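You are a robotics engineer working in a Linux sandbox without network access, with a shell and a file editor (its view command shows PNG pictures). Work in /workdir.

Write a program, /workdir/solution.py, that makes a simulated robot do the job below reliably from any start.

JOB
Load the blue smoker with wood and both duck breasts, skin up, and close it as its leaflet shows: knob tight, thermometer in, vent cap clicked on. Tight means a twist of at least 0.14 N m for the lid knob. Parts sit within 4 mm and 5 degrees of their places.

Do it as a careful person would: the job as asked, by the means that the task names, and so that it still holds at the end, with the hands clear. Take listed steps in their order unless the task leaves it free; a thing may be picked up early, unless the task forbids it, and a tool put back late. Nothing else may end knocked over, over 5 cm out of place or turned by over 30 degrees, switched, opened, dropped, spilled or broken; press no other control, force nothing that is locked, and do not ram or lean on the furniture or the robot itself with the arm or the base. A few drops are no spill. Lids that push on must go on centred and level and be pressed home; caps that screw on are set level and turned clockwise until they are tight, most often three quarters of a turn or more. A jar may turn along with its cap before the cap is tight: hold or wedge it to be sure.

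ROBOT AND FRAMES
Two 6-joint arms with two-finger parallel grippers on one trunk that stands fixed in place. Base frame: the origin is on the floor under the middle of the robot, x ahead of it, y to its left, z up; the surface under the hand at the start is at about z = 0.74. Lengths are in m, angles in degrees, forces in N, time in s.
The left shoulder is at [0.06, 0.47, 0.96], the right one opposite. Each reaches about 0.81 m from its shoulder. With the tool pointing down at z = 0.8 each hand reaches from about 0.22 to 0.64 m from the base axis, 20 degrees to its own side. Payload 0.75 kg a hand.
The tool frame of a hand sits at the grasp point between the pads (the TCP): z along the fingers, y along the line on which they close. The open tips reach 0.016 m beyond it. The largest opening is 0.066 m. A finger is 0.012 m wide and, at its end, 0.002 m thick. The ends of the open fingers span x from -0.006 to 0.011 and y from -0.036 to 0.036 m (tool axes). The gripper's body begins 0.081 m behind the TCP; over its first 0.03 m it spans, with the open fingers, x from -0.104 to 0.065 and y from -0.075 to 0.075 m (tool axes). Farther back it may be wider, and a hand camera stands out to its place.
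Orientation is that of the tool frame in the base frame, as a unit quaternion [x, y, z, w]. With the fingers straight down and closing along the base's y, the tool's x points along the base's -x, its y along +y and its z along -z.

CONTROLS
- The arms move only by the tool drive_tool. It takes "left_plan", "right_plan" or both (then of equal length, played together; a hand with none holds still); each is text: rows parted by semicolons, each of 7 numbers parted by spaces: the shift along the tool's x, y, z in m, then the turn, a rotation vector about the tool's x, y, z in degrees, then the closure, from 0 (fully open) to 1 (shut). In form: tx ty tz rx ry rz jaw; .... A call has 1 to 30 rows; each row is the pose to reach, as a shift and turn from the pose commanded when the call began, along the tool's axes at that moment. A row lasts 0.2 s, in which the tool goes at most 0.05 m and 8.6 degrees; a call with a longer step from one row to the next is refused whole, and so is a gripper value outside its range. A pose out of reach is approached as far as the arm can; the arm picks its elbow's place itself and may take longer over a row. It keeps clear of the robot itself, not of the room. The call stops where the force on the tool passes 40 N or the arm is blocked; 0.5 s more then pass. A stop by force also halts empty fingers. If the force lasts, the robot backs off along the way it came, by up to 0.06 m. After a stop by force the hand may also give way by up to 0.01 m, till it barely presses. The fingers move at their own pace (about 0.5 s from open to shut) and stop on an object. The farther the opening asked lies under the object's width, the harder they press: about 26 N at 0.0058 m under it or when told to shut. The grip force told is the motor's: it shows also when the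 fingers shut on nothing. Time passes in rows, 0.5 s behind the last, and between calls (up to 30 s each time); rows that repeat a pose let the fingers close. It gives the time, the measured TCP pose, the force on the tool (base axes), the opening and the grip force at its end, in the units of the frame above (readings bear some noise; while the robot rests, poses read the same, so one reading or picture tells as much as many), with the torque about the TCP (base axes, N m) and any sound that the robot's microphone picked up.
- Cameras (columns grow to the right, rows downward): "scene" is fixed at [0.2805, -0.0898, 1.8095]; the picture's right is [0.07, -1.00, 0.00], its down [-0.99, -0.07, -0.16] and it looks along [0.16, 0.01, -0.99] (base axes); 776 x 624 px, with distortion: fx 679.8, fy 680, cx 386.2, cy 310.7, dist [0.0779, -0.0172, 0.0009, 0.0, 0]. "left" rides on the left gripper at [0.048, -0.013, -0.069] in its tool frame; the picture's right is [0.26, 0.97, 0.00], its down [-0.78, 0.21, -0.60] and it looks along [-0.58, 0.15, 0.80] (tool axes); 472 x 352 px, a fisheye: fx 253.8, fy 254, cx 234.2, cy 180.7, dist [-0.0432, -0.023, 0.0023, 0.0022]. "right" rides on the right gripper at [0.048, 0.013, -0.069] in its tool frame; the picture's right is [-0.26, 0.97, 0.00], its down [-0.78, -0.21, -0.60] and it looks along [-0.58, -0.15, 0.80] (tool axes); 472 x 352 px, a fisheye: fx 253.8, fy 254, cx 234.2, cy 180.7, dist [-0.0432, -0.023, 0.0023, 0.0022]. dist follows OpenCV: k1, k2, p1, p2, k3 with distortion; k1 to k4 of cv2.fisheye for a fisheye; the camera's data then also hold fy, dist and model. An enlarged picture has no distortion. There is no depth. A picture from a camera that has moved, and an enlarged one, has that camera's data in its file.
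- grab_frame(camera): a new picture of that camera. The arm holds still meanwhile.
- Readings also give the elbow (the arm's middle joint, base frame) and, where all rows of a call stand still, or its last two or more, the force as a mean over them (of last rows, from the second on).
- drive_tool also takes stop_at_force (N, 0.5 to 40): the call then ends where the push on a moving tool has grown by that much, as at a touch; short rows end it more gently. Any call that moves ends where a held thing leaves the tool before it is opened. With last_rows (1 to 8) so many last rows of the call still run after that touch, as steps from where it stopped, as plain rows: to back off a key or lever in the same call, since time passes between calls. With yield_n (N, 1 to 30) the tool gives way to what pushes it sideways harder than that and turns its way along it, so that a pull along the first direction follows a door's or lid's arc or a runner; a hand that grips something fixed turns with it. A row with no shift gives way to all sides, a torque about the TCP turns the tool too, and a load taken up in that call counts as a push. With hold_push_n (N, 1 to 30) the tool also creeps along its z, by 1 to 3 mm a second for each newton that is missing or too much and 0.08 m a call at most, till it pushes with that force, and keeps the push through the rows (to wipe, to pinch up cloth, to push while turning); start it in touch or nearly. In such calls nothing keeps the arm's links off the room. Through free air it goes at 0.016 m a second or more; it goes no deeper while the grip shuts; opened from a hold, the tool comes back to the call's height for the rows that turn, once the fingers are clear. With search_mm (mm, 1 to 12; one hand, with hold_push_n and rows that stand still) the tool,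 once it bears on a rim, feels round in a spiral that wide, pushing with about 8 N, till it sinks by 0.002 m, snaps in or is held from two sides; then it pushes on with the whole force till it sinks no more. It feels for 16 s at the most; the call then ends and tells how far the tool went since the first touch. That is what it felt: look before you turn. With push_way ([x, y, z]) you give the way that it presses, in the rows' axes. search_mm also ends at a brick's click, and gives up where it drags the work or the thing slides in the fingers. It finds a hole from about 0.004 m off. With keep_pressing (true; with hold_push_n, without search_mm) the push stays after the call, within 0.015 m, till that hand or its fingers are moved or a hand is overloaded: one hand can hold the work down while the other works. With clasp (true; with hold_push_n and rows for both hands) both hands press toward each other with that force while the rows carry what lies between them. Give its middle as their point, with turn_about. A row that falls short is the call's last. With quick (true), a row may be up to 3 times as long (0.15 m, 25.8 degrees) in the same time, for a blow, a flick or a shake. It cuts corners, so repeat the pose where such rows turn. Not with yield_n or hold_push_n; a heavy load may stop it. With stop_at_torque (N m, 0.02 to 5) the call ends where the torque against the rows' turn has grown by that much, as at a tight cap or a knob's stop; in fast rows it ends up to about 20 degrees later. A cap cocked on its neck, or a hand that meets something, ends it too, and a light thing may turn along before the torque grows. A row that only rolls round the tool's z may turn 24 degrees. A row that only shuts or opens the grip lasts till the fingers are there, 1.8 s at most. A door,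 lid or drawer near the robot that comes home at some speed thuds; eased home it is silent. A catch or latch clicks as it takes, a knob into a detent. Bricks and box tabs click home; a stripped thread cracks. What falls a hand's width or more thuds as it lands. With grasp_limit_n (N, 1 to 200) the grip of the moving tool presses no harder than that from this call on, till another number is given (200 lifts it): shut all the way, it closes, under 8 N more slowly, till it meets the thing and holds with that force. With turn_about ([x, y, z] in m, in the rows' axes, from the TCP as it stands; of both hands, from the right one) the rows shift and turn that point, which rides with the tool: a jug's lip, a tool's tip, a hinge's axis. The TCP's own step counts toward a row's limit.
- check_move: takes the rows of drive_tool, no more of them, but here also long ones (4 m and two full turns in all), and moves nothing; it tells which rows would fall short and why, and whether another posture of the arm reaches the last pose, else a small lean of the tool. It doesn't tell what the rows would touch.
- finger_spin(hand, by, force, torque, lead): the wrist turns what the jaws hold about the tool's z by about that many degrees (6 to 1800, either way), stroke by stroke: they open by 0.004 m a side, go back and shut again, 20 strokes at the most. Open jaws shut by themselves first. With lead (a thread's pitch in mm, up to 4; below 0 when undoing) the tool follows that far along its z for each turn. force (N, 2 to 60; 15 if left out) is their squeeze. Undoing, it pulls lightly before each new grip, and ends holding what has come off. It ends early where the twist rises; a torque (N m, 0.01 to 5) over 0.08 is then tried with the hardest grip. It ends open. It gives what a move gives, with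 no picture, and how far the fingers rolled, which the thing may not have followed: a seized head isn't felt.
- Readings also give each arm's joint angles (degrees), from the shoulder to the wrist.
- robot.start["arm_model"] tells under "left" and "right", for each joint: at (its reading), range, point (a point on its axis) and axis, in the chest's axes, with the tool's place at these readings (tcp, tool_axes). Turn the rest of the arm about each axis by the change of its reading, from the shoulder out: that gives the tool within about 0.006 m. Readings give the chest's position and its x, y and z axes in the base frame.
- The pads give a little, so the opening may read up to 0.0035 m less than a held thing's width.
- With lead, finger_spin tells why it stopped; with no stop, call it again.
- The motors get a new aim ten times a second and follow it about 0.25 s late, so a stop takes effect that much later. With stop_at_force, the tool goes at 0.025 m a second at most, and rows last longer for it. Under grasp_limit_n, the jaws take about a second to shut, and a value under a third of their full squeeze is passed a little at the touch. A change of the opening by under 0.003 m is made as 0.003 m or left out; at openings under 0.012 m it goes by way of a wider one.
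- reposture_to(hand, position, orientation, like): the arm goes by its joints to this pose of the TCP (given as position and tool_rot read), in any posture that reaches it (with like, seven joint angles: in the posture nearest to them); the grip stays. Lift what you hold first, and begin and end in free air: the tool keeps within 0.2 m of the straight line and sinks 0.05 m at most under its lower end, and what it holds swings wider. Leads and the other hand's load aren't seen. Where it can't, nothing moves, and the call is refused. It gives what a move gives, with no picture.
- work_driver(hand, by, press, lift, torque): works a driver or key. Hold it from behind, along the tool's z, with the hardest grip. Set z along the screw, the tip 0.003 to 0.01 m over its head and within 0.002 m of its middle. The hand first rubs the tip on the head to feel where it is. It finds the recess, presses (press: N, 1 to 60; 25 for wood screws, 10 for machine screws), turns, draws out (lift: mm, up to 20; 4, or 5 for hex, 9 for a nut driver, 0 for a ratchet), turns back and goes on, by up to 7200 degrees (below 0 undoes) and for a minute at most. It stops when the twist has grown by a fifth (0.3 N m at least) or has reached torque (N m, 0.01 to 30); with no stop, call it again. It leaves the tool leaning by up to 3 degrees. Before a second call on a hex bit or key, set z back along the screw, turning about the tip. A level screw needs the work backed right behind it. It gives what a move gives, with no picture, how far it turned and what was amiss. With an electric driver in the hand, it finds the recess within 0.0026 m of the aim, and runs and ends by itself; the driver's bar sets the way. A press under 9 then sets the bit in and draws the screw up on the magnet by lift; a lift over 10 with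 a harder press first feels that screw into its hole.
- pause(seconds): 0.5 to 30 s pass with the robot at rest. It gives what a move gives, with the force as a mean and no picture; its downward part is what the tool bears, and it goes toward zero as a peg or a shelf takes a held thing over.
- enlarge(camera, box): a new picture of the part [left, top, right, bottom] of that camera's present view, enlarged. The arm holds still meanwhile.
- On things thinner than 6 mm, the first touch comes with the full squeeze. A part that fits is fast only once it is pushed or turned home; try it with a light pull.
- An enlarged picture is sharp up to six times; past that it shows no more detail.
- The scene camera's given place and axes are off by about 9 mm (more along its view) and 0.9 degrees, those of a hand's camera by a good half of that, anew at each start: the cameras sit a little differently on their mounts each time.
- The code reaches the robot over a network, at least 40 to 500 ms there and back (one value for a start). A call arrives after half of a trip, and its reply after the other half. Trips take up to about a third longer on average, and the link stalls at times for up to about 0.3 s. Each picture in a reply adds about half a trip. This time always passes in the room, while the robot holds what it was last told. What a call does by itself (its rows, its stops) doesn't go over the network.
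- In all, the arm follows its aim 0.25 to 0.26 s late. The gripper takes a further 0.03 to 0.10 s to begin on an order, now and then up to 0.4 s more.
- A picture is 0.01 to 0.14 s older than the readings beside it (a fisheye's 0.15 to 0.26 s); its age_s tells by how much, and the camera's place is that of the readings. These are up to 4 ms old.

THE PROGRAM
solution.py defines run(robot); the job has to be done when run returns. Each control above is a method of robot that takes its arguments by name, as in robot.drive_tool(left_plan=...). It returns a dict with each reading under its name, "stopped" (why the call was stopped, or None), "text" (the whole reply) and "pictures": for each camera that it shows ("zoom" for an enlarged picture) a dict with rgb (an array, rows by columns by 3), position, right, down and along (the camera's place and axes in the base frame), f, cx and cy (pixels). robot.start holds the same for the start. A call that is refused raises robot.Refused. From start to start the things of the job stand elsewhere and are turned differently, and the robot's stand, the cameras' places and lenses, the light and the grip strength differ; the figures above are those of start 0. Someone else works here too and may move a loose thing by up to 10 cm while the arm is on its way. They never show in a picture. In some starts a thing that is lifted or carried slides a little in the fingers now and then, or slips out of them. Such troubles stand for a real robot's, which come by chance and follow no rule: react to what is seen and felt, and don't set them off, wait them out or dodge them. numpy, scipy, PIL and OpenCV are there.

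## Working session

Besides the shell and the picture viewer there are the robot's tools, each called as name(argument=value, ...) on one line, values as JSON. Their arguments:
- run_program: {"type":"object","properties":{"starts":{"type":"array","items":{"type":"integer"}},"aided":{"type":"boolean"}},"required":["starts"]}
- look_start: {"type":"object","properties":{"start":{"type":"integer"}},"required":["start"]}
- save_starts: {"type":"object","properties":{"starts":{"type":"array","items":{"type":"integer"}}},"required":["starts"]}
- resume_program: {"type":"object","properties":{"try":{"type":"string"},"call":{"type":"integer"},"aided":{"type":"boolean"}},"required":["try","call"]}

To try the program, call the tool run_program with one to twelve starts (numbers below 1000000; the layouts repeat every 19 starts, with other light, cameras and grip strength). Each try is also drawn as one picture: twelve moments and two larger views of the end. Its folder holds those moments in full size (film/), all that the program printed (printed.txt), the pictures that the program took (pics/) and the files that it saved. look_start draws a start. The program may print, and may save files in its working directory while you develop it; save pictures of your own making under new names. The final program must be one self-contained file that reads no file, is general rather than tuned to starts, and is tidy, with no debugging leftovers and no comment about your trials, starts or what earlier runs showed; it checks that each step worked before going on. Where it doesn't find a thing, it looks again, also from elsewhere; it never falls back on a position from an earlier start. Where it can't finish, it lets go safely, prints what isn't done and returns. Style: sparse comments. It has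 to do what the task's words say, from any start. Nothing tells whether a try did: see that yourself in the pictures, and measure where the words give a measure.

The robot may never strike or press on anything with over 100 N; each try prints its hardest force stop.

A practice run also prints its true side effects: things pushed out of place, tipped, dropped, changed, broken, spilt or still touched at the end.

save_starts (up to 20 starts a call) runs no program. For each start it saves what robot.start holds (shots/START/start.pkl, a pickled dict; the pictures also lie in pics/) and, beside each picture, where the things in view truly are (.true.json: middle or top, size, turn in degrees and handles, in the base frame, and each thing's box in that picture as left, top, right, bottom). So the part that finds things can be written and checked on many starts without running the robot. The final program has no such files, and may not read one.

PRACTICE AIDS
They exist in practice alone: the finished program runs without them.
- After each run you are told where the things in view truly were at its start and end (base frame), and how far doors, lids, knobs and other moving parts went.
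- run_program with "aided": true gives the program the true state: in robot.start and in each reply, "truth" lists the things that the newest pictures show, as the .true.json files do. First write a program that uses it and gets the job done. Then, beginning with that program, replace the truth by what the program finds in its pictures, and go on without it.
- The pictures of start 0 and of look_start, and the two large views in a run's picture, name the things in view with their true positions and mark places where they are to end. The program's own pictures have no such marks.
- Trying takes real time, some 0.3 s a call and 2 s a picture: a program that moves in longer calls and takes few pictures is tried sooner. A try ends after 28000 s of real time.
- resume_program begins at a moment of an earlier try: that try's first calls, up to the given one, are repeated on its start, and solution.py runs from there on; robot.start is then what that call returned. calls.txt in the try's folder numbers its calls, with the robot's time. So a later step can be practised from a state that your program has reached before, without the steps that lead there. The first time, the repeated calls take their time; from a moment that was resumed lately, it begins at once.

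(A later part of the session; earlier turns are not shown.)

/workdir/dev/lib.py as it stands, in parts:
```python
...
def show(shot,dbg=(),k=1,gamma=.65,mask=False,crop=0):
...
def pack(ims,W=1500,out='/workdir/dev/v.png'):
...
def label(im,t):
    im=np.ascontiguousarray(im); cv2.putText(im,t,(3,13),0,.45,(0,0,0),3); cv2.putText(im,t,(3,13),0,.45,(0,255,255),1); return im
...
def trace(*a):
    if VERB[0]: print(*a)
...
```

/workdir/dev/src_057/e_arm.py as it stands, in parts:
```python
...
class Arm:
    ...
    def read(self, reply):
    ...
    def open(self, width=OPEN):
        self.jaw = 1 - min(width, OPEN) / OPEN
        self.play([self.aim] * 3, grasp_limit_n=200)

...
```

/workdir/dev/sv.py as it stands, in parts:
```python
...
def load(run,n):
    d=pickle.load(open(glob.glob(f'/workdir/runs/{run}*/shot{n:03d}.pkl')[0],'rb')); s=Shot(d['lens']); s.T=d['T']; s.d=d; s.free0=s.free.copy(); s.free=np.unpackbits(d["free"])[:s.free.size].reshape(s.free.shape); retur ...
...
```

```bash
cd /workdir/dev; cat sv.py; ls ../runs/058_start171/ | grep -E "39[0-9]|42[0-9]|33[0-9]"; cat ../src/f_world.py
```

```text
# sv.py RUN k n1 n2 ... : overlay of the fits of shots
from lib import *
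def load(run,n):
    d=pickle.load(open(glob.glob(f'/workdir/runs/{run}*/shot{n:03d}.pkl')[0],'rb')); s=Shot(d['lens']); s.T=d['T']; s.d=d; s.free0=s.free.copy(); s.free=np.unpackbits(d["free"])[:s.free.size].reshape(s.free.shape); return s
if __name__=='__main__':
    ims=[]
    for a in sys.argv[3:]:
        n,*b=a.split(':'); s=load(sys.argv[1],int(n)); k=float(sys.argv[2])
        im=show(s,[(s,u,w) for u,w in s.d['dbg']],k)
        if b: l,t,r,bt=[int(int(v)*k) for v in b[0].split(',')]; im=im[t:bt,l:r]
        ims.append(label(im,n))
    pack(ims)
state333.pkl
state392.pkl
state428.pkl


# ---------------------------------------------------------------- the things and how they are seen

MISTAKES = {"block": [flat(0, 0, 90, 0)], "grid": [flat(0, -12, 0, 0), flat(0, 12, 0, 0)]}


class Thing:
    """A thing whose pose is kept relative to what bears it: the table, another thing or an arm."""

    def __init__(self, belief, name):
        self.belief, self.name, self.sort = belief, name, name.split()[0]
        self.kind, self.parent, self.found = KINDS[self.sort], None, False
        belief.put(name, flat(400, 0, 0), [100] * 6)
        self.slot, self.origin, self.last, self.sighting = None, None, None, (np.nan, self.place())
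        self.tries, self.misses, self.sought = 0, 0, False
        self.by_feel = self.sort == "duck"  # pale skin hardly shows over steel

    @property
    def blocks(self):
        return [self.name] + (self.parent.blocks if self.parent else [])

    def place(self):
        return self.parent.place() @ self.belief[self.name] if self.parent else self.belief[self.name]

    def known(self):
        return self.found and (not isinstance(self.parent, Thing) or self.parent.known())

    def rides(self, other):
        return self is other or self.parent is other or (isinstance(self.parent, Thing) and self.parent.rides(other))

    def wanted(self):
        """The share of edges that confirms it: less if it was missed before and yet had not moved."""
        return max(0.2, self.kind.least - 0.15 - 0.08 * self.misses)

    def lose(self):
        self.last, self.found = self.place(), False

    def attach(self, parent, relative, sd):
        self.parent, self.found = parent, True
        self.belief.put(self.name, relative, sd)

    def rest(self, parent, z, shift, spin):
        """Takes the thing to stand level at a height in its new parent's frame."""
        T = inv(parent.place()) @ self.place() if parent else self.place()
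        self.attach(parent, flat(*T[:2, 3], yaw_of(T), z), [shift, shift, 0.3, 0.2, 0.2, spin])


class World:
    def __init__(self, robot):
        self.robot, self.belief = robot, Belief()
        self.things = {name: Thing(self.belief, name) for name in (
            "lid", "pan", "stand", "thermometer", "cap", "guard", "grid", "board", "duck 1", "duck 2", "knob",
            "block 1", "block 2", "block 3")}
        self.belief.put("scene", np.eye(4), [8, 8, 12, 0.7, 0.7, 0.7])
        self.arms = [Arm(robot, self.belief, name) for name in ("left", "right")]
        self.overview = Shot(robot.start["pictures"]["scene"])
        self.scene_mount = self.overview.T

    def known(self):
        return [thing for thing in self.things.values() if thing.known()]

    def scene_camera(self):
        error = self.belief["scene"]
        return pose(self.scene_mount[:3, 3] + error[:3, 3], error[:3, :3] @ self.scene_mount[:3, :3])

    def fit(self, shot, camera, blocks, subject, edges_at, size, slack=1.0, wanted=0.4):
        """Fits a subject's edges to a picture and takes the result in if enough of them match."""
        shot.T = start = camera()
        T, H = self.belief.slope(lambda: start @ inv(camera()) @ subject.place(), blocks + subject.blocks)
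        ray = np.r_[T[:3, 3] - start[:3, 3], 0, 0, 0] * 0.3 / size
        noise = np.diag([0.25] * 3 + [20 / size] * 3) ** 2 + np.outer(ray, ray)
        spread = H @ self.belief.cov @ H.T + slack ** 2 * noise
        rounds = 4 if np.trace(spread[:3, :3]) > 30 or np.trace(spread[3:, 3:]) > 12 else 2
        step, information, share, count = fit_edges(shot, edges_at, T, spread, rounds)
        good = share > wanted and count > (12 if share > 0.5 else 16)
        trace("  fit", subject.name, "ok" if good else "BAD", round(share, 2), count, step, "sd", np.sqrt(np.diag(spread))) if count or subject.name == self.focus else 0  # DEV
        if good:
            self.belief.absorb(H, spread, step, information)
            shot.T = camera()
        return share if good or (wanted > 1 and count > 12) else 0

    def around(self, thing, shot):
        """What may hide a thing in a picture; a hand's own load is masked instead."""
        near = [other for other in self.known()
                if other is not thing and norm((other.place() - thing.place())[:3, 3]) < 330
                and not (shot.fisheye and isinstance(other.parent, Arm))]
        return [(PLATFORM, pose(6 * EX))] + [(other.kind, other.place()) for other in near]

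    def fit_thing(self, shot, camera, blocks, thing, wanted=0.4):
        eye, others, floor = camera()[:3, 3], self.around(thing, shot), thing.kind.lowest(thing.place()) + 1
        return self.fit(shot, camera, blocks, thing, lambda T: visible_edges(thing.kind, T, eye, others, floor),
                        thing.kind.size[:2].max(), 3 if thing.sort == "duck" else 1, wanted)

    def locate(self, shot, camera, blocks, thing, wanted=0.4, doubts=(0, 4), enough=0.72):
        """Fits a thing as well as can be, trying with more doubt and from the poses it is easily mistaken for."""
        belief, loose = self.belief, isinstance(thing.parent, Arm)
        before = best = belief.save()
        most = 0
        scale = np.array([1, 0.25, 1, 0.3, 1.5, 0.3] if loose else [1, 1, 0, 0, 0, 1])
        for doubt in doubts:
            for mistake in [np.eye(4)] + MISTAKES.get(thing.sort, []) * (thing.parent is None):
                belief.restore(before)
                belief.value[thing.name] = belief[thing.name] @ mistake
                belief.blur(thing.name, doubt * scale)
                if doubt and not loose and len(blocks) > 1:
                    belief.blur(blocks[3], np.multiply(DRIFT, 2))
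                share = self.fit_thing(shot, camera, blocks, thing, wanted)
                margin = 0.02 if not (doubt and most) else 0.15 if loose else 0.08
                bar = thing.kind.least + min(0.03 * doubt, 0.11) if doubt and loose else 0
                if share > max(most + margin, bar):
                    most, best = share, belief.save()
            if most > (0.5 if loose and not doubt else enough):
                break
        belief.restore(best)
        shot.T = camera()
        if most and thing.sort == "thermometer" and not is_tipped(thing.place()):
            self.read_dial(shot, thing, 20 if shot.fisheye else 180)
        return most

    def read_dial(self, shot, thing, limit):
        """Corrects the thermometer's turn about its stem, by less than a limit, from where its needle points."""
        def redness(points):
            return -sample(shot.tones, shot.project(apply(thing.place(), points + 52.8 * EZ))).sum(2)

        radii, across = np.linspace(3, 11.5, 12), np.linspace(-1.5, 1.5, 31)
        axes = np.array([rz(NEEDLE + angle).T for angle in range(360)])
        rays = redness(radii[:, None] * axes[:, None, 0])
        angle = gaussian_filter1d(np.percentile(rays - np.median(rays, 0), 30, axis=1), 2, mode="wrap").argmax()
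        strip = redness(radii[:, None, None] * axes[angle, 0] + across[:, None] * axes[angle, 1])
        weight = np.maximum(1e-9, 2 * strip - strip.max(1, keepdims=True) - strip.min(1, keepdims=True))
        angle = wrap(angle + np.degrees(np.polyfit(radii, weight @ across / weight.sum(1), 1)[0]))
        trace("  dial", round(angle, 1))  # DEV
        if abs(angle) < limit:
            self.belief.value[thing.name] = self.belief[thing.name] @ pose(R=rz(angle))

    def align(self, shot, camera, blocks, things):
        """Fits several things as one, which finds a camera's pose from far off."""
        anchor, eye, parts = things[0], camera()[:3, 3], []
        for thing in things:
            into = inv(anchor.place()) @ thing.place()
            rows = visible_edges(thing.kind, thing.place(), eye, self.around(thing, shot))
            parts.append(np.c_[apply(into, rows[:, :3]), rows[:, 3:6] @ into[:3, :3].T, rows[:, 6:9] @ into[:3, :3].T,
                               rows[:, 9:]][::2])
        return self.fit(shot, camera, blocks, anchor, lambda T: np.vstack(parts), 300, 6, 0.3)

    def in_view(self, shot, thing):
        """The share of a thing's edges that a picture can show."""
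        T, eye = thing.place(), shot.T[:3, 3]
        points = apply(T, visible_edges(thing.kind, T, eye, self.around(thing, shot))[:, :3])
        seen = sample(shot.free, np.r_[shot.project(points), [[0, 0]]][None], cv2.INTER_NEAREST).sum()
        return seen / max(1, len(visible_edges(thing.kind, T, eye, [])))

    def grab(self, camera):
        return Shot(self.robot.grab_frame(camera=camera)["pictures"][camera])

    def fit_fingers(self, shot, arm, wanted):
        return self.fit(shot, arm.camera, arm.blocks + [arm.mount], arm, lambda T: finger_edges(arm.width), 200, 0.5,
                        wanted)

    def calibrate(self, arm):
        """Finds where a hand's camera sits by the fingers, seen against one background after another."""
        shares = {}
        for x, yaw in itertools.product((360, 440, 280), (0, 60, -60)):
            arm.jump(pose([x, 200 * arm.side, 990], rz(yaw) @ DOWN))
            arm.open()
            self.focus = arm.name  # DEV
            shot = self.grab(arm.name)
            shares[shot] = self.fit_fingers(shot, arm, 2)
            if max(shares.values()) > 0.945 - 0.015 * len(shares):
                break
        self.fit_fingers(max(shares, key=shares.get), arm, 0.6)
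        arm.calibrated = True

    def look(self, arm, *things):
        """Looks with a hand's camera at what it holds, at these things and at landmarks; returns the shares matched."""
        shot, blocks, shares = self.grab(arm.name), arm.blocks + [arm.mount], {}
        trace("look", arm.name, "#%d" % mark(shot), "at", arm.place()[:3, 3], "q", arm.q); self.focus = things[0].name if things else None  # DEV
        if not arm.held and arm.width > OPEN - 3:
            self.fit_fingers(shot, arm, 0.6)
        shot.T = arm.camera()
        for finger in finger_solids(arm.width):
            shot.hide(arm.place(), finger, 1.2)
        if arm.held:
            shares[arm.held] = self.locate(shot, arm.camera, blocks, arm.held, 0.3, (0, 2, 5, 11))
            wired = arm.held.sort == "grid"
            for part in arm.held.kind.outlines if wired else arm.held.kind.solids:
                shot.hide(arm.held.place(), part, 1.2 if wired else 2)
        marks = [thing for thing in self.known() if not thing.rides(arm) and self.in_view(shot, thing) > 0.3]
        marks.sort(key=lambda thing: norm(thing.place()[:3, 3] - shot.T[:3, 3]) / thing.kind.size[:2].max() ** 0.5)
        _, H = self.belief.slope(arm.camera, blocks)
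        if marks and np.trace((H @ self.belief.cov @ H.T)[3:, 3:]) > 3:
            self.align(shot, arm.camera, blocks, marks)
        for thing in [thing for thing in marks if thing not in things and thing.sort != "duck"][:3]:
            self.fit_thing(shot, arm.camera, blocks, thing, 0.55)
        doubts = (0,) if arm.held and arm.held.kind.size.max() > 150 else (0, 4)  # a wide load hides too much
        for thing in things:
            shares[thing] = self.locate(shot, arm.camera, blocks, thing, thing.wanted(), doubts,
                                        0.45 if arm.held else 0.72)
        keep(shot)  # DEV
        self.shot = shot
        return shares

    def hide_arms(self, shot):
        for arm in self.arms:
            _, points, _ = chain(arm.side, arm.q)
            for solid in hand_body(round(arm.width)).solids:
                shot.hide(arm.place(), solid, 10)
            for a, b in ((points[1], points[2]), (points[2], points[3])):
                shot.hide(np.eye(4), Solid(np.vstack([end + slab(40, 40, -40, 40).corners for end in (a, b)])), 10)

    def zoom(self, points, margin):
        """An enlarged scene picture around some points."""
        self.overview.T = self.scene_camera()
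        pixels = self.overview.project(points)
        low, high = pixels.min(0) - margin * 0.65, pixels.max(0) + margin * 0.65
        grow = np.maximum(0, 110 - (high - low)) / 2
        low, high = np.clip([low - grow, high + grow], 0, self.overview.size)
        if (high - low).min() < 20:
            return None
        shot = Shot(self.robot.enlarge(camera="scene", box=[int(v) for v in (*low, *high)])["pictures"]["zoom"])
        shot.T = self.scene_camera()
        self.hide_arms(shot)
        trace("zoom", "#%d" % mark(shot)); self.focus = None  # DEV
        return shot

    def look_from_above(self, *things):
        """Fits things on an enlarged scene picture; returns the shares matched."""
        shot = self.zoom(np.vstack([apply(thing.place(), thing.kind.wire) for thing in things]), 25)
        shares = dict.fromkeys(things, 0)
        for thing in things if shot else ():
            arm = isinstance(thing.parent, Arm) and thing.parent
            shares[thing] = self.fit_thing(shot, self.scene_camera, ["scene"], thing, 0.7 if arm else 0.5)
            if arm and thing.sort == "lid" and not shares[thing]:  # it blinds the hand's camera, so the arm may be off
                before = self.belief.save()
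                self.belief.blur(arm.blocks[3], [3, 3, 0, 0, 0, 0.5])
                shares[thing] = self.fit_thing(shot, self.scene_camera, ["scene"], thing, 0.8)
                if not shares[thing]:
                    self.belief.restore(before)
        keep(shot)  # DEV
        return shares

    def layout(self, *without):
        """The bodies around, with their poses, but for some things and what they bear."""
        return [(PLATFORM, np.eye(4))] + [(thing.kind, thing.place()) for thing in self.known()
                                          if not any(thing.rides(other) for other in without)]


def clearance(body, T, layout, far=30):
    return min([far] + [body.gap(T, other, U, far) for other, U in layout])
```

```bash
cd /workdir; cat src/c_models.py; cat src/b_camera.py
```

```text
# ---------------------------------------------------------------- shapes of the things
# A thing's frame is at the middle of its foot. An edge row holds a point, its tangent, the way
# inward, the change of tone expected on going inward (or zeros) and a weight.

WOOD, BLUE, STEEL, BLACK = (0, -0.26, 0), (-0.15, 0.44, 0.06), (0, 0, 0), (-0.45, 0, 0)
WHITE, RED, SKIN, SHINY = (0.15, -0.03, 0), (-0.1, -0.74, -0.5), (0.05, -0.25, -0.05), (0.3, 0, 0)
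ANY, DARKER, LIGHTER = (0, 0, 0), (-1, 0, 0), (1, 0, 0)


def edge_rows(points, tangents, inward, cue, weight):
    parts = (tangents, inward, cue)
    return np.c_[points, np.hstack([np.broadcast_to(p, points.shape) for p in parts]), np.full(len(points), weight)]


def line(a, b, inward, cue=ANY, weight=1.0, count=20):
    return edge_rows(np.linspace(a, b, count), unit(np.subtract(b, a)), inward, cue, weight)


def ring(centre, radius, cue, weight=1.0, count=24):
    out = np.array([rz(a)[:, 0] for a in np.arange(count) * 360 / count])
    return edge_rows(centre + radius * out, np.cross(EZ, out), -out, cue, weight)


def frame(x, y, z, cue, weight):
    return [side for s in (-1, 1) for side in (line([s * x, 6 - y, z], [s * x, y - 6, z], -s * EX, cue, weight, 26),
                                               line([6 - x, s * y, z], [x - 6, s * y, z], -s * EY, cue, weight, 16))]


class Outline:
    """The rim, and the sharp edges inside it, of a convex shape as seen from a point."""

    def __init__(self, corners, tone, count, weight=1.0, creases=0.0):
        hull = ConvexHull(corners)
        self.corners, self.tone, self.count, self.weight, self.creases = corners, tone, count, weight, creases
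        self.middle, self.planes = hull.points[hull.vertices].mean(0), hull.equations
        self.ends, self.faces, cosine = creases_of(hull)
        self.sharp = cosine < 0.5

    def edges(self, eye):
        front = self.planes[:, :3] @ eye + self.planes[:, 3] > 0
        one, other = front[self.faces[0]], front[self.faces[1]]
        rim = one != other
        use = rim | (one & other & self.sharp & (self.creases > 0))
        a, b, rim = self.ends[0][use], self.ends[1][use], rim[use]
        if not len(a):
            return np.zeros((0, 13))
        length = norm(unit(a - eye) - unit(b - eye), axis=1)
        total = np.cumsum(length)
        at = (np.arange(self.count) + 0.5) / self.count * total[-1]
        k = np.searchsorted(total, at)
        points = b[k] + (a[k] - b[k]) * ((total[k] - at) / length[k])[:, None]
        rows = edge_rows(points, unit(b[k] - a[k]), unit(self.middle - points), ANY, self.weight)
        rows[rim[k], 9:12] = np.nan
        rows[~rim[k], 12] *= self.creases
        return rows


def lathe(profile, y=0):
    return np.array([rz(a) @ [r, 0, z] + y * EY for a in range(0, 360, 9) for r, z in profile])


def stack(levels, corner=0.0):
    """Corners of rounded rectangles given as half length, half width and height."""
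    return np.array([np.r_[np.sign(rz(a)[:2, 0]) * [x - corner, y - corner], z] + corner * rz(a)[:, 0]
                     for a in np.add.outer([0, 90, 180, 270], [1, 45, 89]).ravel() for x, y, z in levels])


def breast(profile, power=2.7):
    t = np.radians(np.arange(0, 360, 7.5))
    x, y = (np.sign(v) * abs(v) ** (2 / power) for v in (np.cos(t), np.sin(t)))
    return np.vstack([np.c_[x * a, y * b, np.full(len(t), z)] for a, b, z in profile])


class Kind(Body):
    def __init__(self, size, tone, solids, outlines, marks=(), least=0.55):
        super().__init__(solids)
        self.size, self.tone, self.outlines = np.array(size, float), tone, outlines
        self.marks = np.vstack([np.zeros((0, 13)), *marks])
        self.least = least  # the share of its edges that a true match shows


def grid_wires():
    thin, thick = (lathe([(r, -1), (r, 1)])[::3] for r in (0.8, 1.35))
    wires = [Outline((thin * [1, 1, 56])[:, [2, 0, 1]] + [0, 12.03 * k, 2.6], SHINY, 8, 0.3) for k in range(-7, 8) if k]
    for half, far, order in ((54, 96.7, [2, 0, 1]), (88, 61.7, [0, 2, 1])):
        wires += [Outline((thick * [1, 1, half])[:, order] + np.array([s * far, 1.6, 0])[order], SHINY, 36)
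                  for s in (-1, 1)]
    return wires


PAN_WALLS = [part for s in (-1, 1) for part in (box((s * 65, s * 68), (-103, 103), (0, 62)),
                                                box((-68, 68), (s * 100, s * 103), (0, 62)),
                                                box((s * 60, s * 65), (-81, 81), (42, 46.5)))]
RIBS = Body([box((s * 24.5, s * 26.5), (-80, 80), (3, 7)) for s in (-1, 1)])
COLLAR, GROMMET, NEEDLE = -70.1, 83.3, 206
BLOCK = np.array([[s * x * k, s * y * k, z] for x, y in ((15.95, 12.45), (-14.4, 14)) for s in (-1, 1)
                  for k, z in ((0.98, 0.1), (1, 16.8))])
LID_PARTS = [slab(63, 98, 0, 7), slab(67, 102, 7, 39.5), drum(3, 40, 52), drum(8, 40, 52, COLLAR),
             drum(8, 40, 48, GROMMET)]


def lid_kind(*foot):
    return Kind((136, 206, 52), BLUE, LID_PARTS,
                [Outline(stack([*foot, (68, 103, 37.5), (66, 101, 40)], 5.5), BLUE, 140),
                 Outline(lathe([(8, 40), (8, 47), (7, 48)], GROMMET), BLACK, 24),
                 Outline(lathe([(8, 40), (8, 52)], COLLAR), STEEL, 20, 0.6),
                 Outline(lathe([(3, 40), (3, 52)]), STEEL, 12, 0.6)],
                [ring([0, COLLAR, 52], 5.3, DARKER, 0.6, 16)])


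CLOSED = lid_kind((66.9, 101.9, -52.4), (68, 103, -48.4))  # on the pan, the two have one outline
KINDS = {
    "pan": Kind((136, 206, 62), BLUE, PAN_WALLS + [slab(66, 101, 0, 3)],
                [Outline(stack([(66.9, 101.9, 2.6), (68, 103, 6.6), (68, 103, 61.2)], 5), BLUE, 160)],
                frame(65.3, 100.3, 62, DARKER, 1) + frame(67.8, 102.8, 61.5, ANY, 0.6)),
    "lid": lid_kind((68, 103, 7.2)),
    "guard": Kind((112, 188, 37), SHINY,
                  [slab(55, 93, 0, 26.5), slab(6, 50, 26, 37), box((-56, 56), (91, 94), (26, 30.5)),
                   box((-56, 56), (-94, -91), (26, 30.5))],
                  [Outline(stack([(56, 94, 26.8), (56, 94, 30)]), STEEL, 120),
                   Outline(stack([(6, 50, 26.5), (6, 50, 35), (4, 48, 37)]), SHINY, 40, 0.7)]),
    "grid": Kind((127, 197, 30), STEEL, [slab(62, 97, 0, 1), slab(20, 1.5, 2, 30)],
                 grid_wires() + [Outline(stack([(19.8, 1.3, 3), (19.8, 1.3, 29.3)]), WOOD, 30, 0.7, 1)], least=0.45),
    "block": Kind((32, 28, 17), WOOD, [Solid(BLOCK)], [Outline(BLOCK, WOOD, 72, creases=1)], least=0.6),
    "duck": Kind((112, 50, 26), SKIN, [Solid(breast([(55, 24, 0), (55, 24, 14), (35, 13, 25)])[::3])],
                 [Outline(breast([(52.6, 22.2, 0), (55.6, 25.2, 6), (55.6, 25.2, 11), (53.2, 22.8, 18.6),
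                                  (39.6, 16.2, 24.5)]), SKIN, 80)], least=0.45),
    "knob": Kind((36, 36, 28), BLACK, [drum(17.5, 14, 27.5), drum(10, 0, 14)],
                 [Outline(lathe([(15, 14.1), (16.9, 15.1), (17.7, 17), (17.7, 25), (16.8, 27), (15, 27.8)]), BLACK, 60),
                  Outline(lathe([(10, 0), (10, 14)]), BLACK, 24, 0.7)]),
    "cap": Kind((24, 24, 17), RED, [drum(12, 0, 17)],
                [Outline(lathe([(11.9, 0), (11.9, 15.3), (11.4, 16.4), (10.3, 16.9)]), RED, 50)],
                [ring([0, 0, -0.2], 8.3, DARKER, count=24)]),
    "thermometer": Kind((36, 36, 53), STEEL, [drum(18, 40, 52.4), drum(2, 0, 40)],
                        [Outline(lathe([(18, 40), (18, 52.4)]), STEEL, 30, 0.4),
                         Outline(lathe([(2, 0), (2, 34)]), STEEL, 24, 0.6)],
                        [ring([0, 0, 52.4], 17.8, LIGHTER, count=48), ring([0, 0, 52.8], 1.7, DARKER, count=10)]),
    "stand": Kind((80, 44, 40), WOOD, [slab(40, 22, 0, 40)],
                  [Outline(stack([(40, 22, 0), (40, 22, 40)]), WOOD, 110, creases=1)]),
    "board": Kind((280, 66, 8), WHITE, [slab(140, 33, 0, 8)],
                  [Outline(stack([(140, 33, 0.5), (140, 33, 7.5)], 2), WHITE, 140)]),
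}

# The leaflet's steps: the sort of part, what bears it, and its place along and above that.
SLOTS = [("block", "pan", 56, 3.3), ("block", "pan", 0, 3.3), ("block", "pan", -56, 3.3), ("guard", "pan", 0, 3.3),
         ("grid", "pan", 0, 46.5), ("duck", "pan", 46.6, 49.5), ("duck", "pan", -46.6, 49.5), ("lid", "pan", 0, 55),
         ("knob", "lid", 0, 44), ("cap", "lid", COLLAR, 41.5), ("thermometer", "lid", GROMMET, 14)]

TIP = np.array([2.7, 0, 16])
HAND_BODY = [box((-25, 38), (-75, 75), (-108, -81)), box((-104, -30), (-23, 23), (-140, -92)),
             box((-30, 32), (-32, 32), (-215, -100)), box((38, 68), (-27, 27), (-92, -65))]
HOUSING = Body(HAND_BODY)
PLATFORM = Kind((82, 1120, 95), BLACK, [box((100, 182), (-560, 560), (TABLE, 835))], [])


def finger_solids(width):
    """The two fingers, each as a blade and a knuckle, in the tool frame."""
    blade = [(-2.1, 0, 16), (7.5, 0, 16), (-2.1, 2.2, 16), (7.5, 2.2, 16),
             (-26, 6, -50), (21, 6, -50), (-26, 30, -50), (21, 30, -50)]
    knuckle = [(x, y, z) for x, z in ((18, -35), (30, -47), (28, -60), (20, -81), (-22, -81), (-27, -50))
               for y in (6, 26 if z > -55 else 38)]
    return [Solid((np.array(part) + width / 2 * EY) * [1, s, 1]) for part in (blade, knuckle) for s in (-1, 1)]


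@lru_cache(None)
def hand_body(width):
    return Body(finger_solids(width) + HAND_BODY)


def finger_edges(width):
    rows = []
    for s in (-1, 1):
        y, out = s * (width / 2 + 0.12), s * EY
        inner, outer = np.array([-0.36, s * 0.1, -1]), np.array([0.2, s * 0.43, -1])
        rows += [line([-1, y, 16.1], [5, y, 16.1], out - EZ, DARKER, 3, 8),
                 line([-2.1, y, 16] + 3 * inner, [-2.1, y, 16] + 50 * inner, out, DARKER, count=24),
                 line([7.5, y + s * 2.15, 16] + 2 * outer, [7.5, y + s * 2.15, 16] + 30 * outer, -EX, DARKER)]
    return np.vstack(rows)


def visible_edges(kind, T, eye, others, floor=0.0):
    """The edges of a thing at T that others, listed as (kind, pose), do not hide with their parts above a floor."""
    local = apply(inv(T), eye)
    parts = [outline.edges(local) for outline in kind.outlines]
    tones = np.vstack([np.tile(o.tone, (len(p), 1)) for o, p in zip(kind.outlines, parts)] + [kind.marks[:, :3]])
    rows = np.vstack(parts + [kind.marks])
    behind, nearest = np.tile(np.array(WOOD), (len(rows), 1)), np.full(len(rows), np.inf)
    clear, sight = np.ones(len(rows), bool), apply(T, rows[:, :3]) - eye
    own = 1 - 3 / norm(sight, axis=1)
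    foreign = np.minimum(own, (floor - eye[2]) / np.minimum(sight[:, 2], -1e-3))
    for other, place in [(kind, T)] + others:
        into = inv(place) @ T
        start, points = apply(into, local), apply(into, rows[:, :3])
        for solid in other.solids:
            t = solid.crossing(start, points, -0.8 if place is T else 0.3)
            clear &= t > (own if place is T else foreign)
            behind[t < nearest], nearest = other.tone, np.minimum(t, nearest)
    contrast = tones - behind
    rim = np.isnan(rows[:, 9])
    rows[rim, 9:12] = (unit(contrast) * (norm(contrast, axis=1, keepdims=True) > 0.2))[rim]
    return rows[clear]


# ---------------------------------------------------------------- pictures

def sample(image, pixels, mode=cv2.INTER_LINEAR):
    pixels = pixels.astype("f4")
    return cv2.remap(image, pixels[..., 0], pixels[..., 1], mode, borderMode=cv2.BORDER_CONSTANT)


class Shot:
    """A picture as brightness, blueness and greenness, with its lens and place."""

    def __init__(self, data):
        self.lens = data
        u, _, v = np.linalg.svd(np.c_[data["right"], data["down"], data["along"]])
        self.T = pose(np.array(data["position"]) * 1000, u @ v)
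        self.size = np.array(data["rgb"].shape[1::-1])
        r, g, b = np.moveaxis(cv2.GaussianBlur(data["rgb"].astype("f4"), (0, 0), 0.7), 2, 0)
        total = r + g + b + 30
        self.tones = np.dstack([np.log(total) / 2, 1.5 * (b - r) / total, (2 * g - r - b) / total])
        self.free = np.pad(np.ones(self.size[::-1] - 6, "u1"), 3)
        self.fisheye = data.get("model") == "fisheye"
        if self.fisheye:
            y, x = np.mgrid[:self.size[1], :self.size[0]]
            radius = np.hypot(x - data["cx"], y - data["cy"]).astype(int)
            lit = np.bincount(radius.ravel(), total.ravel() > 100) / np.maximum(1, np.bincount(radius.ravel()))
            self.free[radius > np.nonzero(lit > 0.15)[0].max(initial=200) - 8] = 0

    def project(self, points):
        lens = self.lens
        x, y, z = np.moveaxis((np.asarray(points, float) - self.T[:3, 3]) @ self.T[:3, :3], -1, 0)
        if self.fisheye:
            r = np.hypot(x, y) + 1e-9
            t, k = np.arctan2(r, z), lens["dist"]
            q = np.minimum(t * t, 2)
            gain = t * (1 + q * (k[0] + q * (k[1] + q * (k[2] + q * k[3])))) / r
            a, b = x * gain, y * gain
        else:
            a, b = x / np.maximum(z, 1), y / np.maximum(z, 1)
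            if "dist" in lens:
                q, k = np.minimum(a * a + b * b, 2), lens["dist"]
                gain = 1 + q * (k[0] + q * (k[1] + q * k[4]))
                a, b = (a * gain + 2 * k[2] * a * b + k[3] * (q + 2 * a * a),
                        b * gain + k[2] * (q + 2 * b * b) + 2 * k[3] * a * b)
        return np.stack([lens["f"] * a + lens["cx"], lens.get("fy", lens["f"]) * b + lens["cy"]], -1)

    def hide(self, T, solid, margin):
        """Masks the pixels that a solid covers, with a margin in mm."""
        corners = apply(T, solid.corners)
        cloud = (corners[:, None] + corners[None]).reshape(-1, 3) / 2
        depth = (cloud - self.T[:3, 3]) @ self.T[:3, 2]
        if (depth > 5).sum() < 3:
            return
        hull = cv2.convexHull(np.clip(self.project(cloud[depth > 5]), -5000, 5000).astype("i4"))
        reach = margin * self.lens["f"] / max(60, norm(corners.mean(0) - self.T[:3, 3]))
        cv2.fillConvexPoly(self.free, hull, 0)
        cv2.polylines(self.free, [hull], True, 0, int(2 * reach) + 1)


def fit_edges(shot, edges_at, T0, spread, rounds=3):
    """Fits a model's edges to a picture, starting from T0 with the covariance spread.

    Returns the step from T0, its information matrix, and the share and number of edge points matched.
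    """
    rng = np.random.default_rng(0)
    root = np.linalg.cholesky(spread + 1e-8 * np.eye(6))
    z, doubt = np.zeros(6), np.eye(6) * 1.5
    for stage in range(rounds + 2):
        T = nudge(T0, root @ z)
        edges = edges_at(T)
        points = apply(T, edges[:, :3])
        u = shot.project(points)
        seen = sample(shot.free, np.r_[u, [[0, 0]]][None], cv2.INTER_NEAREST)[0, :-1] > 0
        if seen.sum() < 8:
            return np.zeros(6), np.zeros((6, 6)), 0.0, 0
        edges, points, u = edges[seen], points[seen], u[seen]
        tangent = unit(shot.project(points + 0.1 * edges[:, 3:6] @ T[:3, :3].T) - u)
        normal = np.c_[-tangent[:, 1], tangent[:, 0]]
        normal *= np.sign(((shot.project(points + 0.1 * edges[:, 6:9] @ T[:3, :3].T) - u) * normal).sum(1))[:, None]
        J = np.stack([((shot.project(apply(nudge(T, d / 100), edges[:, :3])) - u) * normal).sum(1) * 100
                      for d in np.eye(6)], 1)
        A, index = J @ root, np.arange(len(u))
        reach = np.clip(1.5 * np.sqrt(((A @ doubt) * A).sum(1)), 3, 10)[:, None, None] * np.linspace(-1, 1, 7)[:, None]
        weight = edges[:, 12] * sample(shot.free, u[:, None] + normal[:, None] * reach, cv2.INTER_NEAREST).all(1) + 1e-6
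        searching = stage < rounds
        pitch = max(0.5, np.sqrt(np.mean(((A @ doubt) * A).sum(1))) / 8) if searching else 0.5
        half = 28 if searching else 10
        offsets = np.arange(-half - 2, half + 3) * pitch
        lines = u[:, None] + normal[:, None] * offsets[:, None]
        profile = sample(cv2.GaussianBlur(shot.tones, (0, 0), min(pitch, 12)) if pitch > 0.8 else shot.tones, lines)
        slope, cue = profile[:, 4:] - profile[:, :-4], edges[:, None, 9:12]
        free = sample(shot.free, lines, cv2.INTER_NEAREST)
        free, size = free[:, 4:] * free[:, :-4], norm(slope, axis=2)
        response = size * np.where(cue.any(2), 0.1 + np.maximum((unit(slope) * cue).sum(2), 0) ** 2, 1) * free
        if searching:
            score = np.where(free > 0, response / (response + 0.15), 0.15) * weight[:, None]
            score = cv2.GaussianBlur(score.astype("f4"), (7, 1), 1.2, sigmaY=0.01)
            crowd = rng.standard_normal((3000, 6)) @ np.linalg.cholesky(doubt).T
            for _ in range(5):
                bins = np.clip(np.rint(crowd @ A.T / pitch).astype(int) + half, 0, 2 * half)
                merit = score[index, bins].sum(1) / weight.sum() - 0.004 * ((crowd + z) ** 2).sum(1)
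                best = crowd[np.argsort(-merit)[:60]]
                scatter = np.linalg.cholesky(np.cov(best.T) * 0.3 + doubt * 1e-5)
                crowd = np.r_[best, best[rng.integers(0, 60, 900)] + rng.standard_normal((900, 6)) @ scatter.T]
            z = z + best[0]
            doubt = inv(inv(doubt) + A.T @ A / len(A) * 6 / max(2 * pitch, 1.2) ** 2)
            continue
        k = np.clip((response * np.exp(-0.08 * offsets[2:-2] ** 2)).argmax(1), 1, 2 * half - 1)
        for _ in range(2):
            rises = [response[index, k + s] > response[index, k] for s in (1, -1)]
            k = np.clip(k + rises[0] - rises[1], 1, 2 * half - 1)
        left, peak, right = (response[index, k + s] for s in (-1, 0, 1))
        shift = (k - half + np.clip((right - left) / (4 * peak - 2 * left - 2 * right + 1e-6), -1, 1)) * pitch
        trust, step = weight * peak ** 2 / (peak ** 2 + 0.04 ** 2), np.zeros(6)
        slack = max(0.7, 0.25 * shot.lens["f"] / norm(T[:3, 3] - shot.T[:3, 3]))
        for _ in range(8):
            miss = (shift - A @ step) / slack
            w = trust / (1 + miss ** 2) ** 2 / (2 * slack) ** 2
            step = np.linalg.solve(A.T @ (A * w[:, None]) + np.eye(6), A.T @ (w * shift) - z)
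        z = z + step
    matched = trust * (abs(miss) < 1.7)
    DBG.append((shot, u + normal * (A @ step)[:, None], matched / weight))  # DEV
    return root @ z, J.T @ (J * w[:, None]), matched.sum() / weight.sum(), int((matched > weight / 2).sum())
```

```bash
cd /workdir/dev; grep -nE "^(333|388|392|424|428) " ../runs/058_start171/trace.txt | cut -c1-170
```

```text
1038:333 zoom #104
1039:333   fit pan ok 0.9 270 [-0.3  0.3  2.4 -0.   0.  -0.1] sd [1.6 1.6 1.6 0.2 0.2 0.7]
1040:333   fit block 1 ok 0.91 66 [-0.8  0.   4.8  0.2 -0.   0.3] sd [2.8 2.1 9.5 0.7 0.7 1.7]
1041:333 INSPECT block 1 0.91 [0.3 0.9 3.4] 0.9 1.6
1042:333   AUDIT block 1 vs pan err [-0.2  0.7 -0.1] yaw 1.6 tilt est 0.2 true 0 true rel [1.  1.  3.5] yaw 0.0
1043:333   fit block 2 ok 0.87 63 [-0.6 -0.3  2.5 -0.  -0.2 -0. ] sd [3.2 2.1 9.5 0.7 0.7 1.8]
1044:333 INSPECT block 2 0.87 [ 0.3 56.   3.4] 0.3 0.3
1045:333   AUDIT block 2 vs pan err [ 0.9 -0.3 -0.2] yaw 0.3 tilt est 0.1 true 0 true rel [ 1.  55.   3.5] yaw -180.0
1046:333   fit block 3 ok 0.89 65 [-0.3  0.2  2.4  0.2  0.   0.1] sd [2.5 2.1 9.5 0.7 0.7 1.9]
1047:333 INSPECT block 3 0.89 [  0.7 -55.9   3.3] 0.7 0.3
1048:333   AUDIT block 3 vs pan err [ 0.   1.3 -0. ] yaw 0.3 tilt est 0.1 true 0 true rel [  1.  -56.    3.5] yaw 0.0
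1049:333 STATE [('guard', 'pan', 0, 3.3)]
1050:333 GRASP guard right (-90, 0, 10) [ 276.2 -377.4  739.9]
1210:388 look right #122 at [ 293.1 -129.3  837.9] q [  55.7   23.5  101.8    1.9   55.5 -119. ]
1211:388   fit pan ok 0.76 90 [-0.1 -0.1  0.1 -0.   0.  -0.1] sd [0.8 0.7 0.7 0.2 0.2 0.2]
1212:388   fit stand ok 0.9 76 [ 0.3  0.2 -0.3  0.   0.1  0.1] sd [0.9 0.9 0.9 0.3 0.3 0.3]
1213:388   fit cap ok 0.64 29 [-0.1  0.3  0.1 -0.1  0.  -0. ] sd [1.  2.2 1.6 0.9 0.9 2. ]
1214:388   fit guard ok 0.86 69 [ 0.8  0.3  0.1  0.  -0.   0.1] sd [2.1 2.  0.6 0.3 0.3 2. ]
1215:388   AUDIT guard vs pan err [ 0.1 -0.1 -0.2] yaw 1.1 tilt est 0.2 true 0 true rel [-1.   1.   3.5] yaw -1.0
1230:392 zoom #124
1231:392   fit pan ok 0.84 253 [-0.9 -0.   1.4 -0.   0.  -0. ] sd [1.6 1.5 1.6 0.2 0.1 0.7]
1232:392   fit guard ok 0.86 126 [-3.6  0.4 -0.   0.  -0.  -0.2] sd [2.2 2.1 1.7 0.2 0.2 1.5]
1233:392 INSPECT guard 0.86 [-1.3 -2.4  3.3] 2.7 0.2
1234:392   AUDIT guard vs pan err [-3.5  0.3 -0.2] yaw 0.8 tilt est 0.2 true 0 true rel [-1.   1.   3.5] yaw -1.0
1235:392 STATE [('guard', 'pan', 0, 3.3)]
1236:392 GRASP guard right (90, 0, 10) [ 293.  -129.6  743.8]
1318:424 look right #137 at [ 300.9 -130.8  840.2] q [ 53.7  23.2 101.9   3.4  54.2  58.1]
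1319:424   fit pan ok 0.82 96 [-0.5  0.2 -0.   0.   0.1 -0. ] sd [0.8 0.7 0.7 0.2 0.2 0.2]
1320:424   fit knob ok 0.87 20 [-0.3 -0.   0.3 -0.  -0.  -0. ] sd [1.3 1.7 1.6 0.6 0.6 2.8]
1321:424   fit guard ok 0.74 58 [-0.7 -0.3  0.2  0.  -0.  -0.5] sd [2.1 2.  0.6 0.3 0.3 2. ]
1322:424   AUDIT guard vs pan err [-5.7  0.4 -0.1] yaw 0.6 tilt est 0.2 true 0 true rel [1.1 4.  3.5] yaw -1.0
1337:428 zoom #139
1338:428   fit pan ok 0.85 255 [-0.1 -0.   1.2 -0.   0.   0. ] sd [1.6 1.5 1.5 0.1 0.1 0.7]
1339:428   fit guard ok 0.79 121 [-0.2  0.3 -0.2  0.  -0.   0.2] sd [2.3 2.1 1.7 0.2 0.2 1.5]
1340:428 INSPECT guard 0.79 [ 0.4 -2.   3.4] 2.0 0.2
1341:428   AUDIT guard vs pan err [-6.   0.6 -0.1] yaw 0.8 tilt est 0.2 true 0 true rel [1.1 4.  3.5] yaw -1.0
1342:428 STATE [('grid', 'pan', 0, 46.5)]
1343:428 GRASP grid right (0, 0, 10) [ 597.9 -358.7  740.3]
```

```bash
cd /workdir/dev; cat > g5.py <<'E'
from lib import *
from sv import load
ims=[]
for n in (124,139):
    s=load('058_start171',n)
    ims.append(label(show(s,[],1.0),str(n)))
    ims.append(label(show(s,[(s,u,w) for u,w in s.d['dbg']],1.0),str(n)))
pack(ims)
E
python3 g5.py; python3 -c "
from PIL import Image; print(Image.open('v.png').size)"
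```

```text
(780, 2528)
```

View /workdir/dev/v.png

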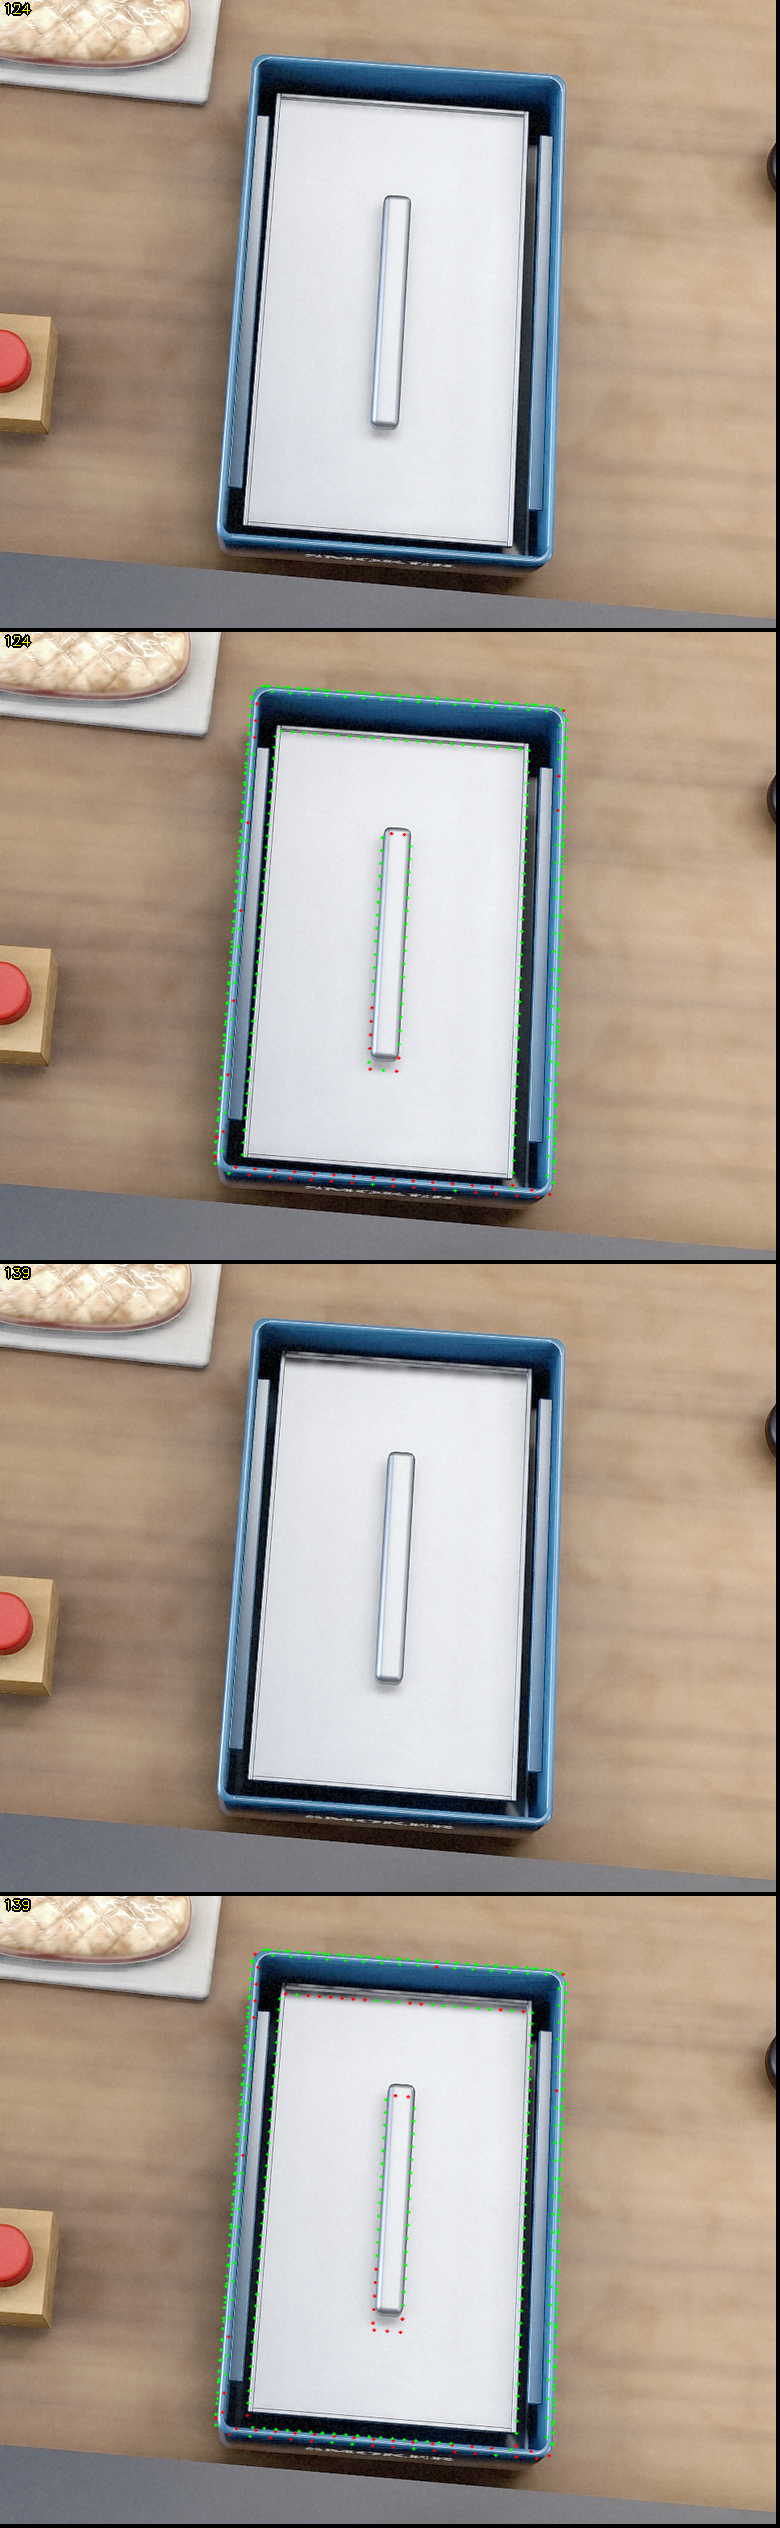

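```bash
cd /workdir/dev; cat lib.py; cat ls.py; cat > g6.py <<'E'
import re,glob,numpy as np,collections
num=lambda s:[float(x) for x in re.findall(r'-?\d+\.?\d*',s)]
E=collections.defaultdict(list)
for d in sorted(glob.glob('/workdir/runs/0[345]*')):
    try: L=open(d+'/trace.txt').read().split('\n')
    except: continue
    z=None
    for a,b in zip(L,L[1:]):
        if ' zoom #' in a: z=int(a.split('#')[1])
        if 'INSPECT' in a and 'true rel' in b:
            n=a.split()[2]; e=num(b.split('err')[1].split('yaw')[0])
            E[n].append((np.hypot(*e[:2]),e,d.split('/')[-1],z))
for n,v in E.items():
    x=np.array([k[0] for k in v]); print(n,len(x),np.percentile(x,[50,90,97,100]).round(1))
    for k in sorted(v,key=lambda k:-k[0])[:6]: print('    ',k)
E
python3 g6.py
```

```text
import glob,pickle,sys,json
DBG=[]
for _f in sorted(glob.glob('/workdir/src/[a-y]_*.py')): exec(compile(open(_f).read(),_f,'exec'))
np.set_printoptions(precision=2,suppress=True,linewidth=170)
NAMES={'smoker pan':'pan','cherry wood block':'block','drip guard':'guard','wire smoker grid':'grid','cured duck breast':'duck','smoker lid':'lid','lid thermometer':'thermometer','lid knob':'knob','vent cap':'cap','thermometer stand':'stand','narrow meat board':'board'}
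def tpose(t): return flat(t['centre'][0]*1000,t['centre'][1]*1000,t['yaw'],t['foot_top_z'][0]*1000)
def readT(r,h): return pose(np.array(r[h+'_position'])*1000,Rotation.from_quat(r[h+'_tool_rot']).as_matrix())
def readq(r,h):
    side=1 if h=='left' else -1
    q=np.array(r[h+'_joint angles'])[[0,1,3,4,5,6]]*[-side,1,1,-side,1,-side]
    J=jacobian(side,q)/.04; e=between(fk(side,q),readT(r,h))/.04
    return q+np.linalg.solve(J.T@J+np.eye(6)/.035**2,J.T@e)
def show(shot,dbg=(),k=1,gamma=.65,mask=False,crop=0):
    im=(255*(shot.lens['rgb'][:,:,::-1]/255)**gamma).astype('u1')
    if mask: im[shot.free==0]=im[shot.free==0]//2+np.array([60,0,60],'u1')
    im=cv2.resize(im,None,fx=k,fy=k,interpolation=cv2.INTER_CUBIC if k>1 else cv2.INTER_AREA); U=[]
    for s,u,w in dbg:
        if s is not shot: continue
        U.append(u)
        for x,a in zip(u,w): cv2.circle(im,(int((x[0]+.5)*k*8-4),int((x[1]+.5)*k*8-4)),8,(0,255,0) if a>.3 else (0,0,255),-1,cv2.LINE_AA,3)
    if crop and U:
        U=np.vstack(U)*k; lo=np.maximum(0,U.min(0)-crop).astype(int); hi=(U.max(0)+crop).astype(int); im=im[lo[1]:hi[1],lo[0]:hi[0]]
    return im
def pack(ims,W=1500,out='/workdir/dev/v.png'):
    rows=[];cur=[]
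    for i in ims:
        if cur and sum(x.shape[1]+4 for x in cur)+i.shape[1]>W: rows.append(cur);cur=[]
        cur.append(i)
    rows.append(cur); o=[]
    for r in rows:
        H=max(x.shape[0] for x in r); o.append(np.hstack([np.pad(x,((0,H+4-x.shape[0]),(0,4),(0,0))) for x in r]))
    W=max(m.shape[1] for m in o); cv2.imwrite(out,np.vstack([np.pad(m,((0,0),(0,W-m.shape[1]),(0,0))) for m in o]))
def label(im,t):
    im=np.ascontiguousarray(im); cv2.putText(im,t,(3,13),0,.45,(0,0,0),3); cv2.putText(im,t,(3,13),0,.45,(0,255,255),1); return im
exec(open('/workdir/dev/devpre.py').read())
VERB=[0]; np.set_printoptions(precision=2)
def trace(*a):
    if VERB[0]: print(*a)
def keep(shot): pass
World.focus=None
class R: pass
def start_world(st,cls=None):
    r=R(); r.start=pickle.load(open(f'/workdir/shots/{st}/start.pkl','rb')); return (cls or World)(r)
from lib import *
class RR: pass
def loaded(run,call,cls=Job):
    r=RR(); r.start=pickle.load(open('/workdir/shots/0/start.pkl','rb')); return load_state(cls,r,run,call)
block 614 [  0.9   1.6   2.2 145.1]
     (np.float64(145.13528172019372), [-39.7, -139.6, 4.1], '034_start38', 115)
     (np.float64(2.91547594742265), [0.3, -2.9, -0.1], '033_start29', 120)
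     (np.float64(2.5079872407968904), [1.0, -2.3, -0.1], '047_start150', 140)
     (np.float64(2.4698178070456938), [0.9, -2.3, -0.1], '047_start150', 127)
     (np.float64(2.4186773244895647), [-1.2, -2.1, -0.2], '033_start29', 135)
     (np.float64(2.4186773244895647), [-1.2, -2.1, -0.2], '033_start29', 140)
guard 108 [0.6 1.2 1.6 6. ]
     (np.float64(6.029925372672534), [-6.0, 0.6, -0.1], '058_start171', 139)
     (np.float64(3.5128336140500593), [-3.5, 0.3, -0.2], '058_start171', 124)
     (np.float64(1.6763054614240211), [0.5, -1.6, -0.1], '058_start166', 160)
     (np.float64(1.6492422502470643), [0.4, -1.6, -0.1], '058_start166', 168)
     (np.float64(1.6401219466856725), [-1.0, 1.3, -0.0], '033_start25', 131)
     (np.float64(1.4422205101855956), [0.8, -1.2, -0.1], '044_start133', 120)
grid 104 [ 0.8  1.4  1.7 30.4]
     (np.float64(30.402631465055784), [-30.4, -0.4, -8.6], '046_start131', 41)
     (np.float64(2.0615528128088303), [-0.8, 1.9, 0.5], '033_start25', 143)
     (np.float64(1.772004514666935), [1.7, -0.5, 0.4], '033_start20', 187)
     (np.float64(1.7088007490635062), [1.6, -0.6, 0.3], '033_start20', 197)
     (np.float64(1.6763054614240211), [1.6, -0.5, 0.3], '033_start20', 192)
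     (np.float64(1.6278820596099708), [0.3, -1.6, 0.5], '047_start150', 179)
duck 277 [0.8 1.3 1.7 2.4]
     (np.float64(2.4083189157584592), [-1.8, -1.6, -0.3], '033_start29', 224)
     (np.float64(2.1023796041628637), [-0.1, -2.1, -0.6], '047_start150', 193)
     (np.float64(2.1), [0.0, -2.1, -0.6], '058_start166', 199)
     (np.float64(1.969771560359221), [-0.8, 1.8, -0.5], '033_start25', 184)
     (np.float64(1.886796226411321), [-1.0, 1.6, -0.5], '033_start25', 159)
     (np.float64(1.8788294228055935), [-0.8, 1.7, -0.5], '033_start25', 173)
knob 180 [0.2 0.4 0.7 1.1]
     (np.float64(1.1), [1.1, -0.0, -0.1], '032_start21', 295)
     (np.float64(0.9), [0.0, -0.9, -0.1], '036_start102', 225)
     (np.float64(0.8602325267042626), [0.5, -0.7, -0.1], '033_start25', 212)
     (np.float64(0.806225774829855), [0.1, -0.8, -0.1], '044_start127', 217)
     (np.float64(0.7211102550927978), [-0.4, -0.6, -0.0], '054_start158', 219)
     (np.float64(0.7), [0.0, -0.7, -0.0], '036_start105', 224)
cap 191 [0.6 1.1 1.4 2.1]
     (np.float64(2.118962010041709), [2.0, 0.7, -3.8], '046_start131', 202)
     (np.float64(1.8248287590894658), [0.3, 1.8, -0.5], '034_start27', 253)
     (np.float64(1.8027756377319948), [-0.1, 1.8, 1.2], '047_start144', 245)
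     (np.float64(1.6492422502470643), [0.4, -1.6, -0.1], '047_start149', 263)
     (np.float64(1.5620499351813308), [1.2, -1.0, 0.2], '054_start156', 219)
     (np.float64(1.4317821063276353), [0.3, -1.4, -0.1], '040_start117', 241)
thermometer 247 [0.7 1.4 1.8 2.4]
     (np.float64(2.4), [2.4, -0.0, 0.5], '033_start29', 331)
     (np.float64(2.0248456731316584), [1.9, 0.7, 0.6], '033_start29', 316)
     (np.float64(1.9313207915827966), [0.7, -1.8, 0.4], '047_start146', 235)
     (np.float64(1.8973665961010275), [1.8, 0.6, 0.5], '033_start29', 306)
     (np.float64(1.8973665961010275), [0.6, -1.8, 0.4], '047_start146', 241)
     (np.float64(1.8788294228055935), [0.8, 1.7, 0.5], '036_start35', 276)
```

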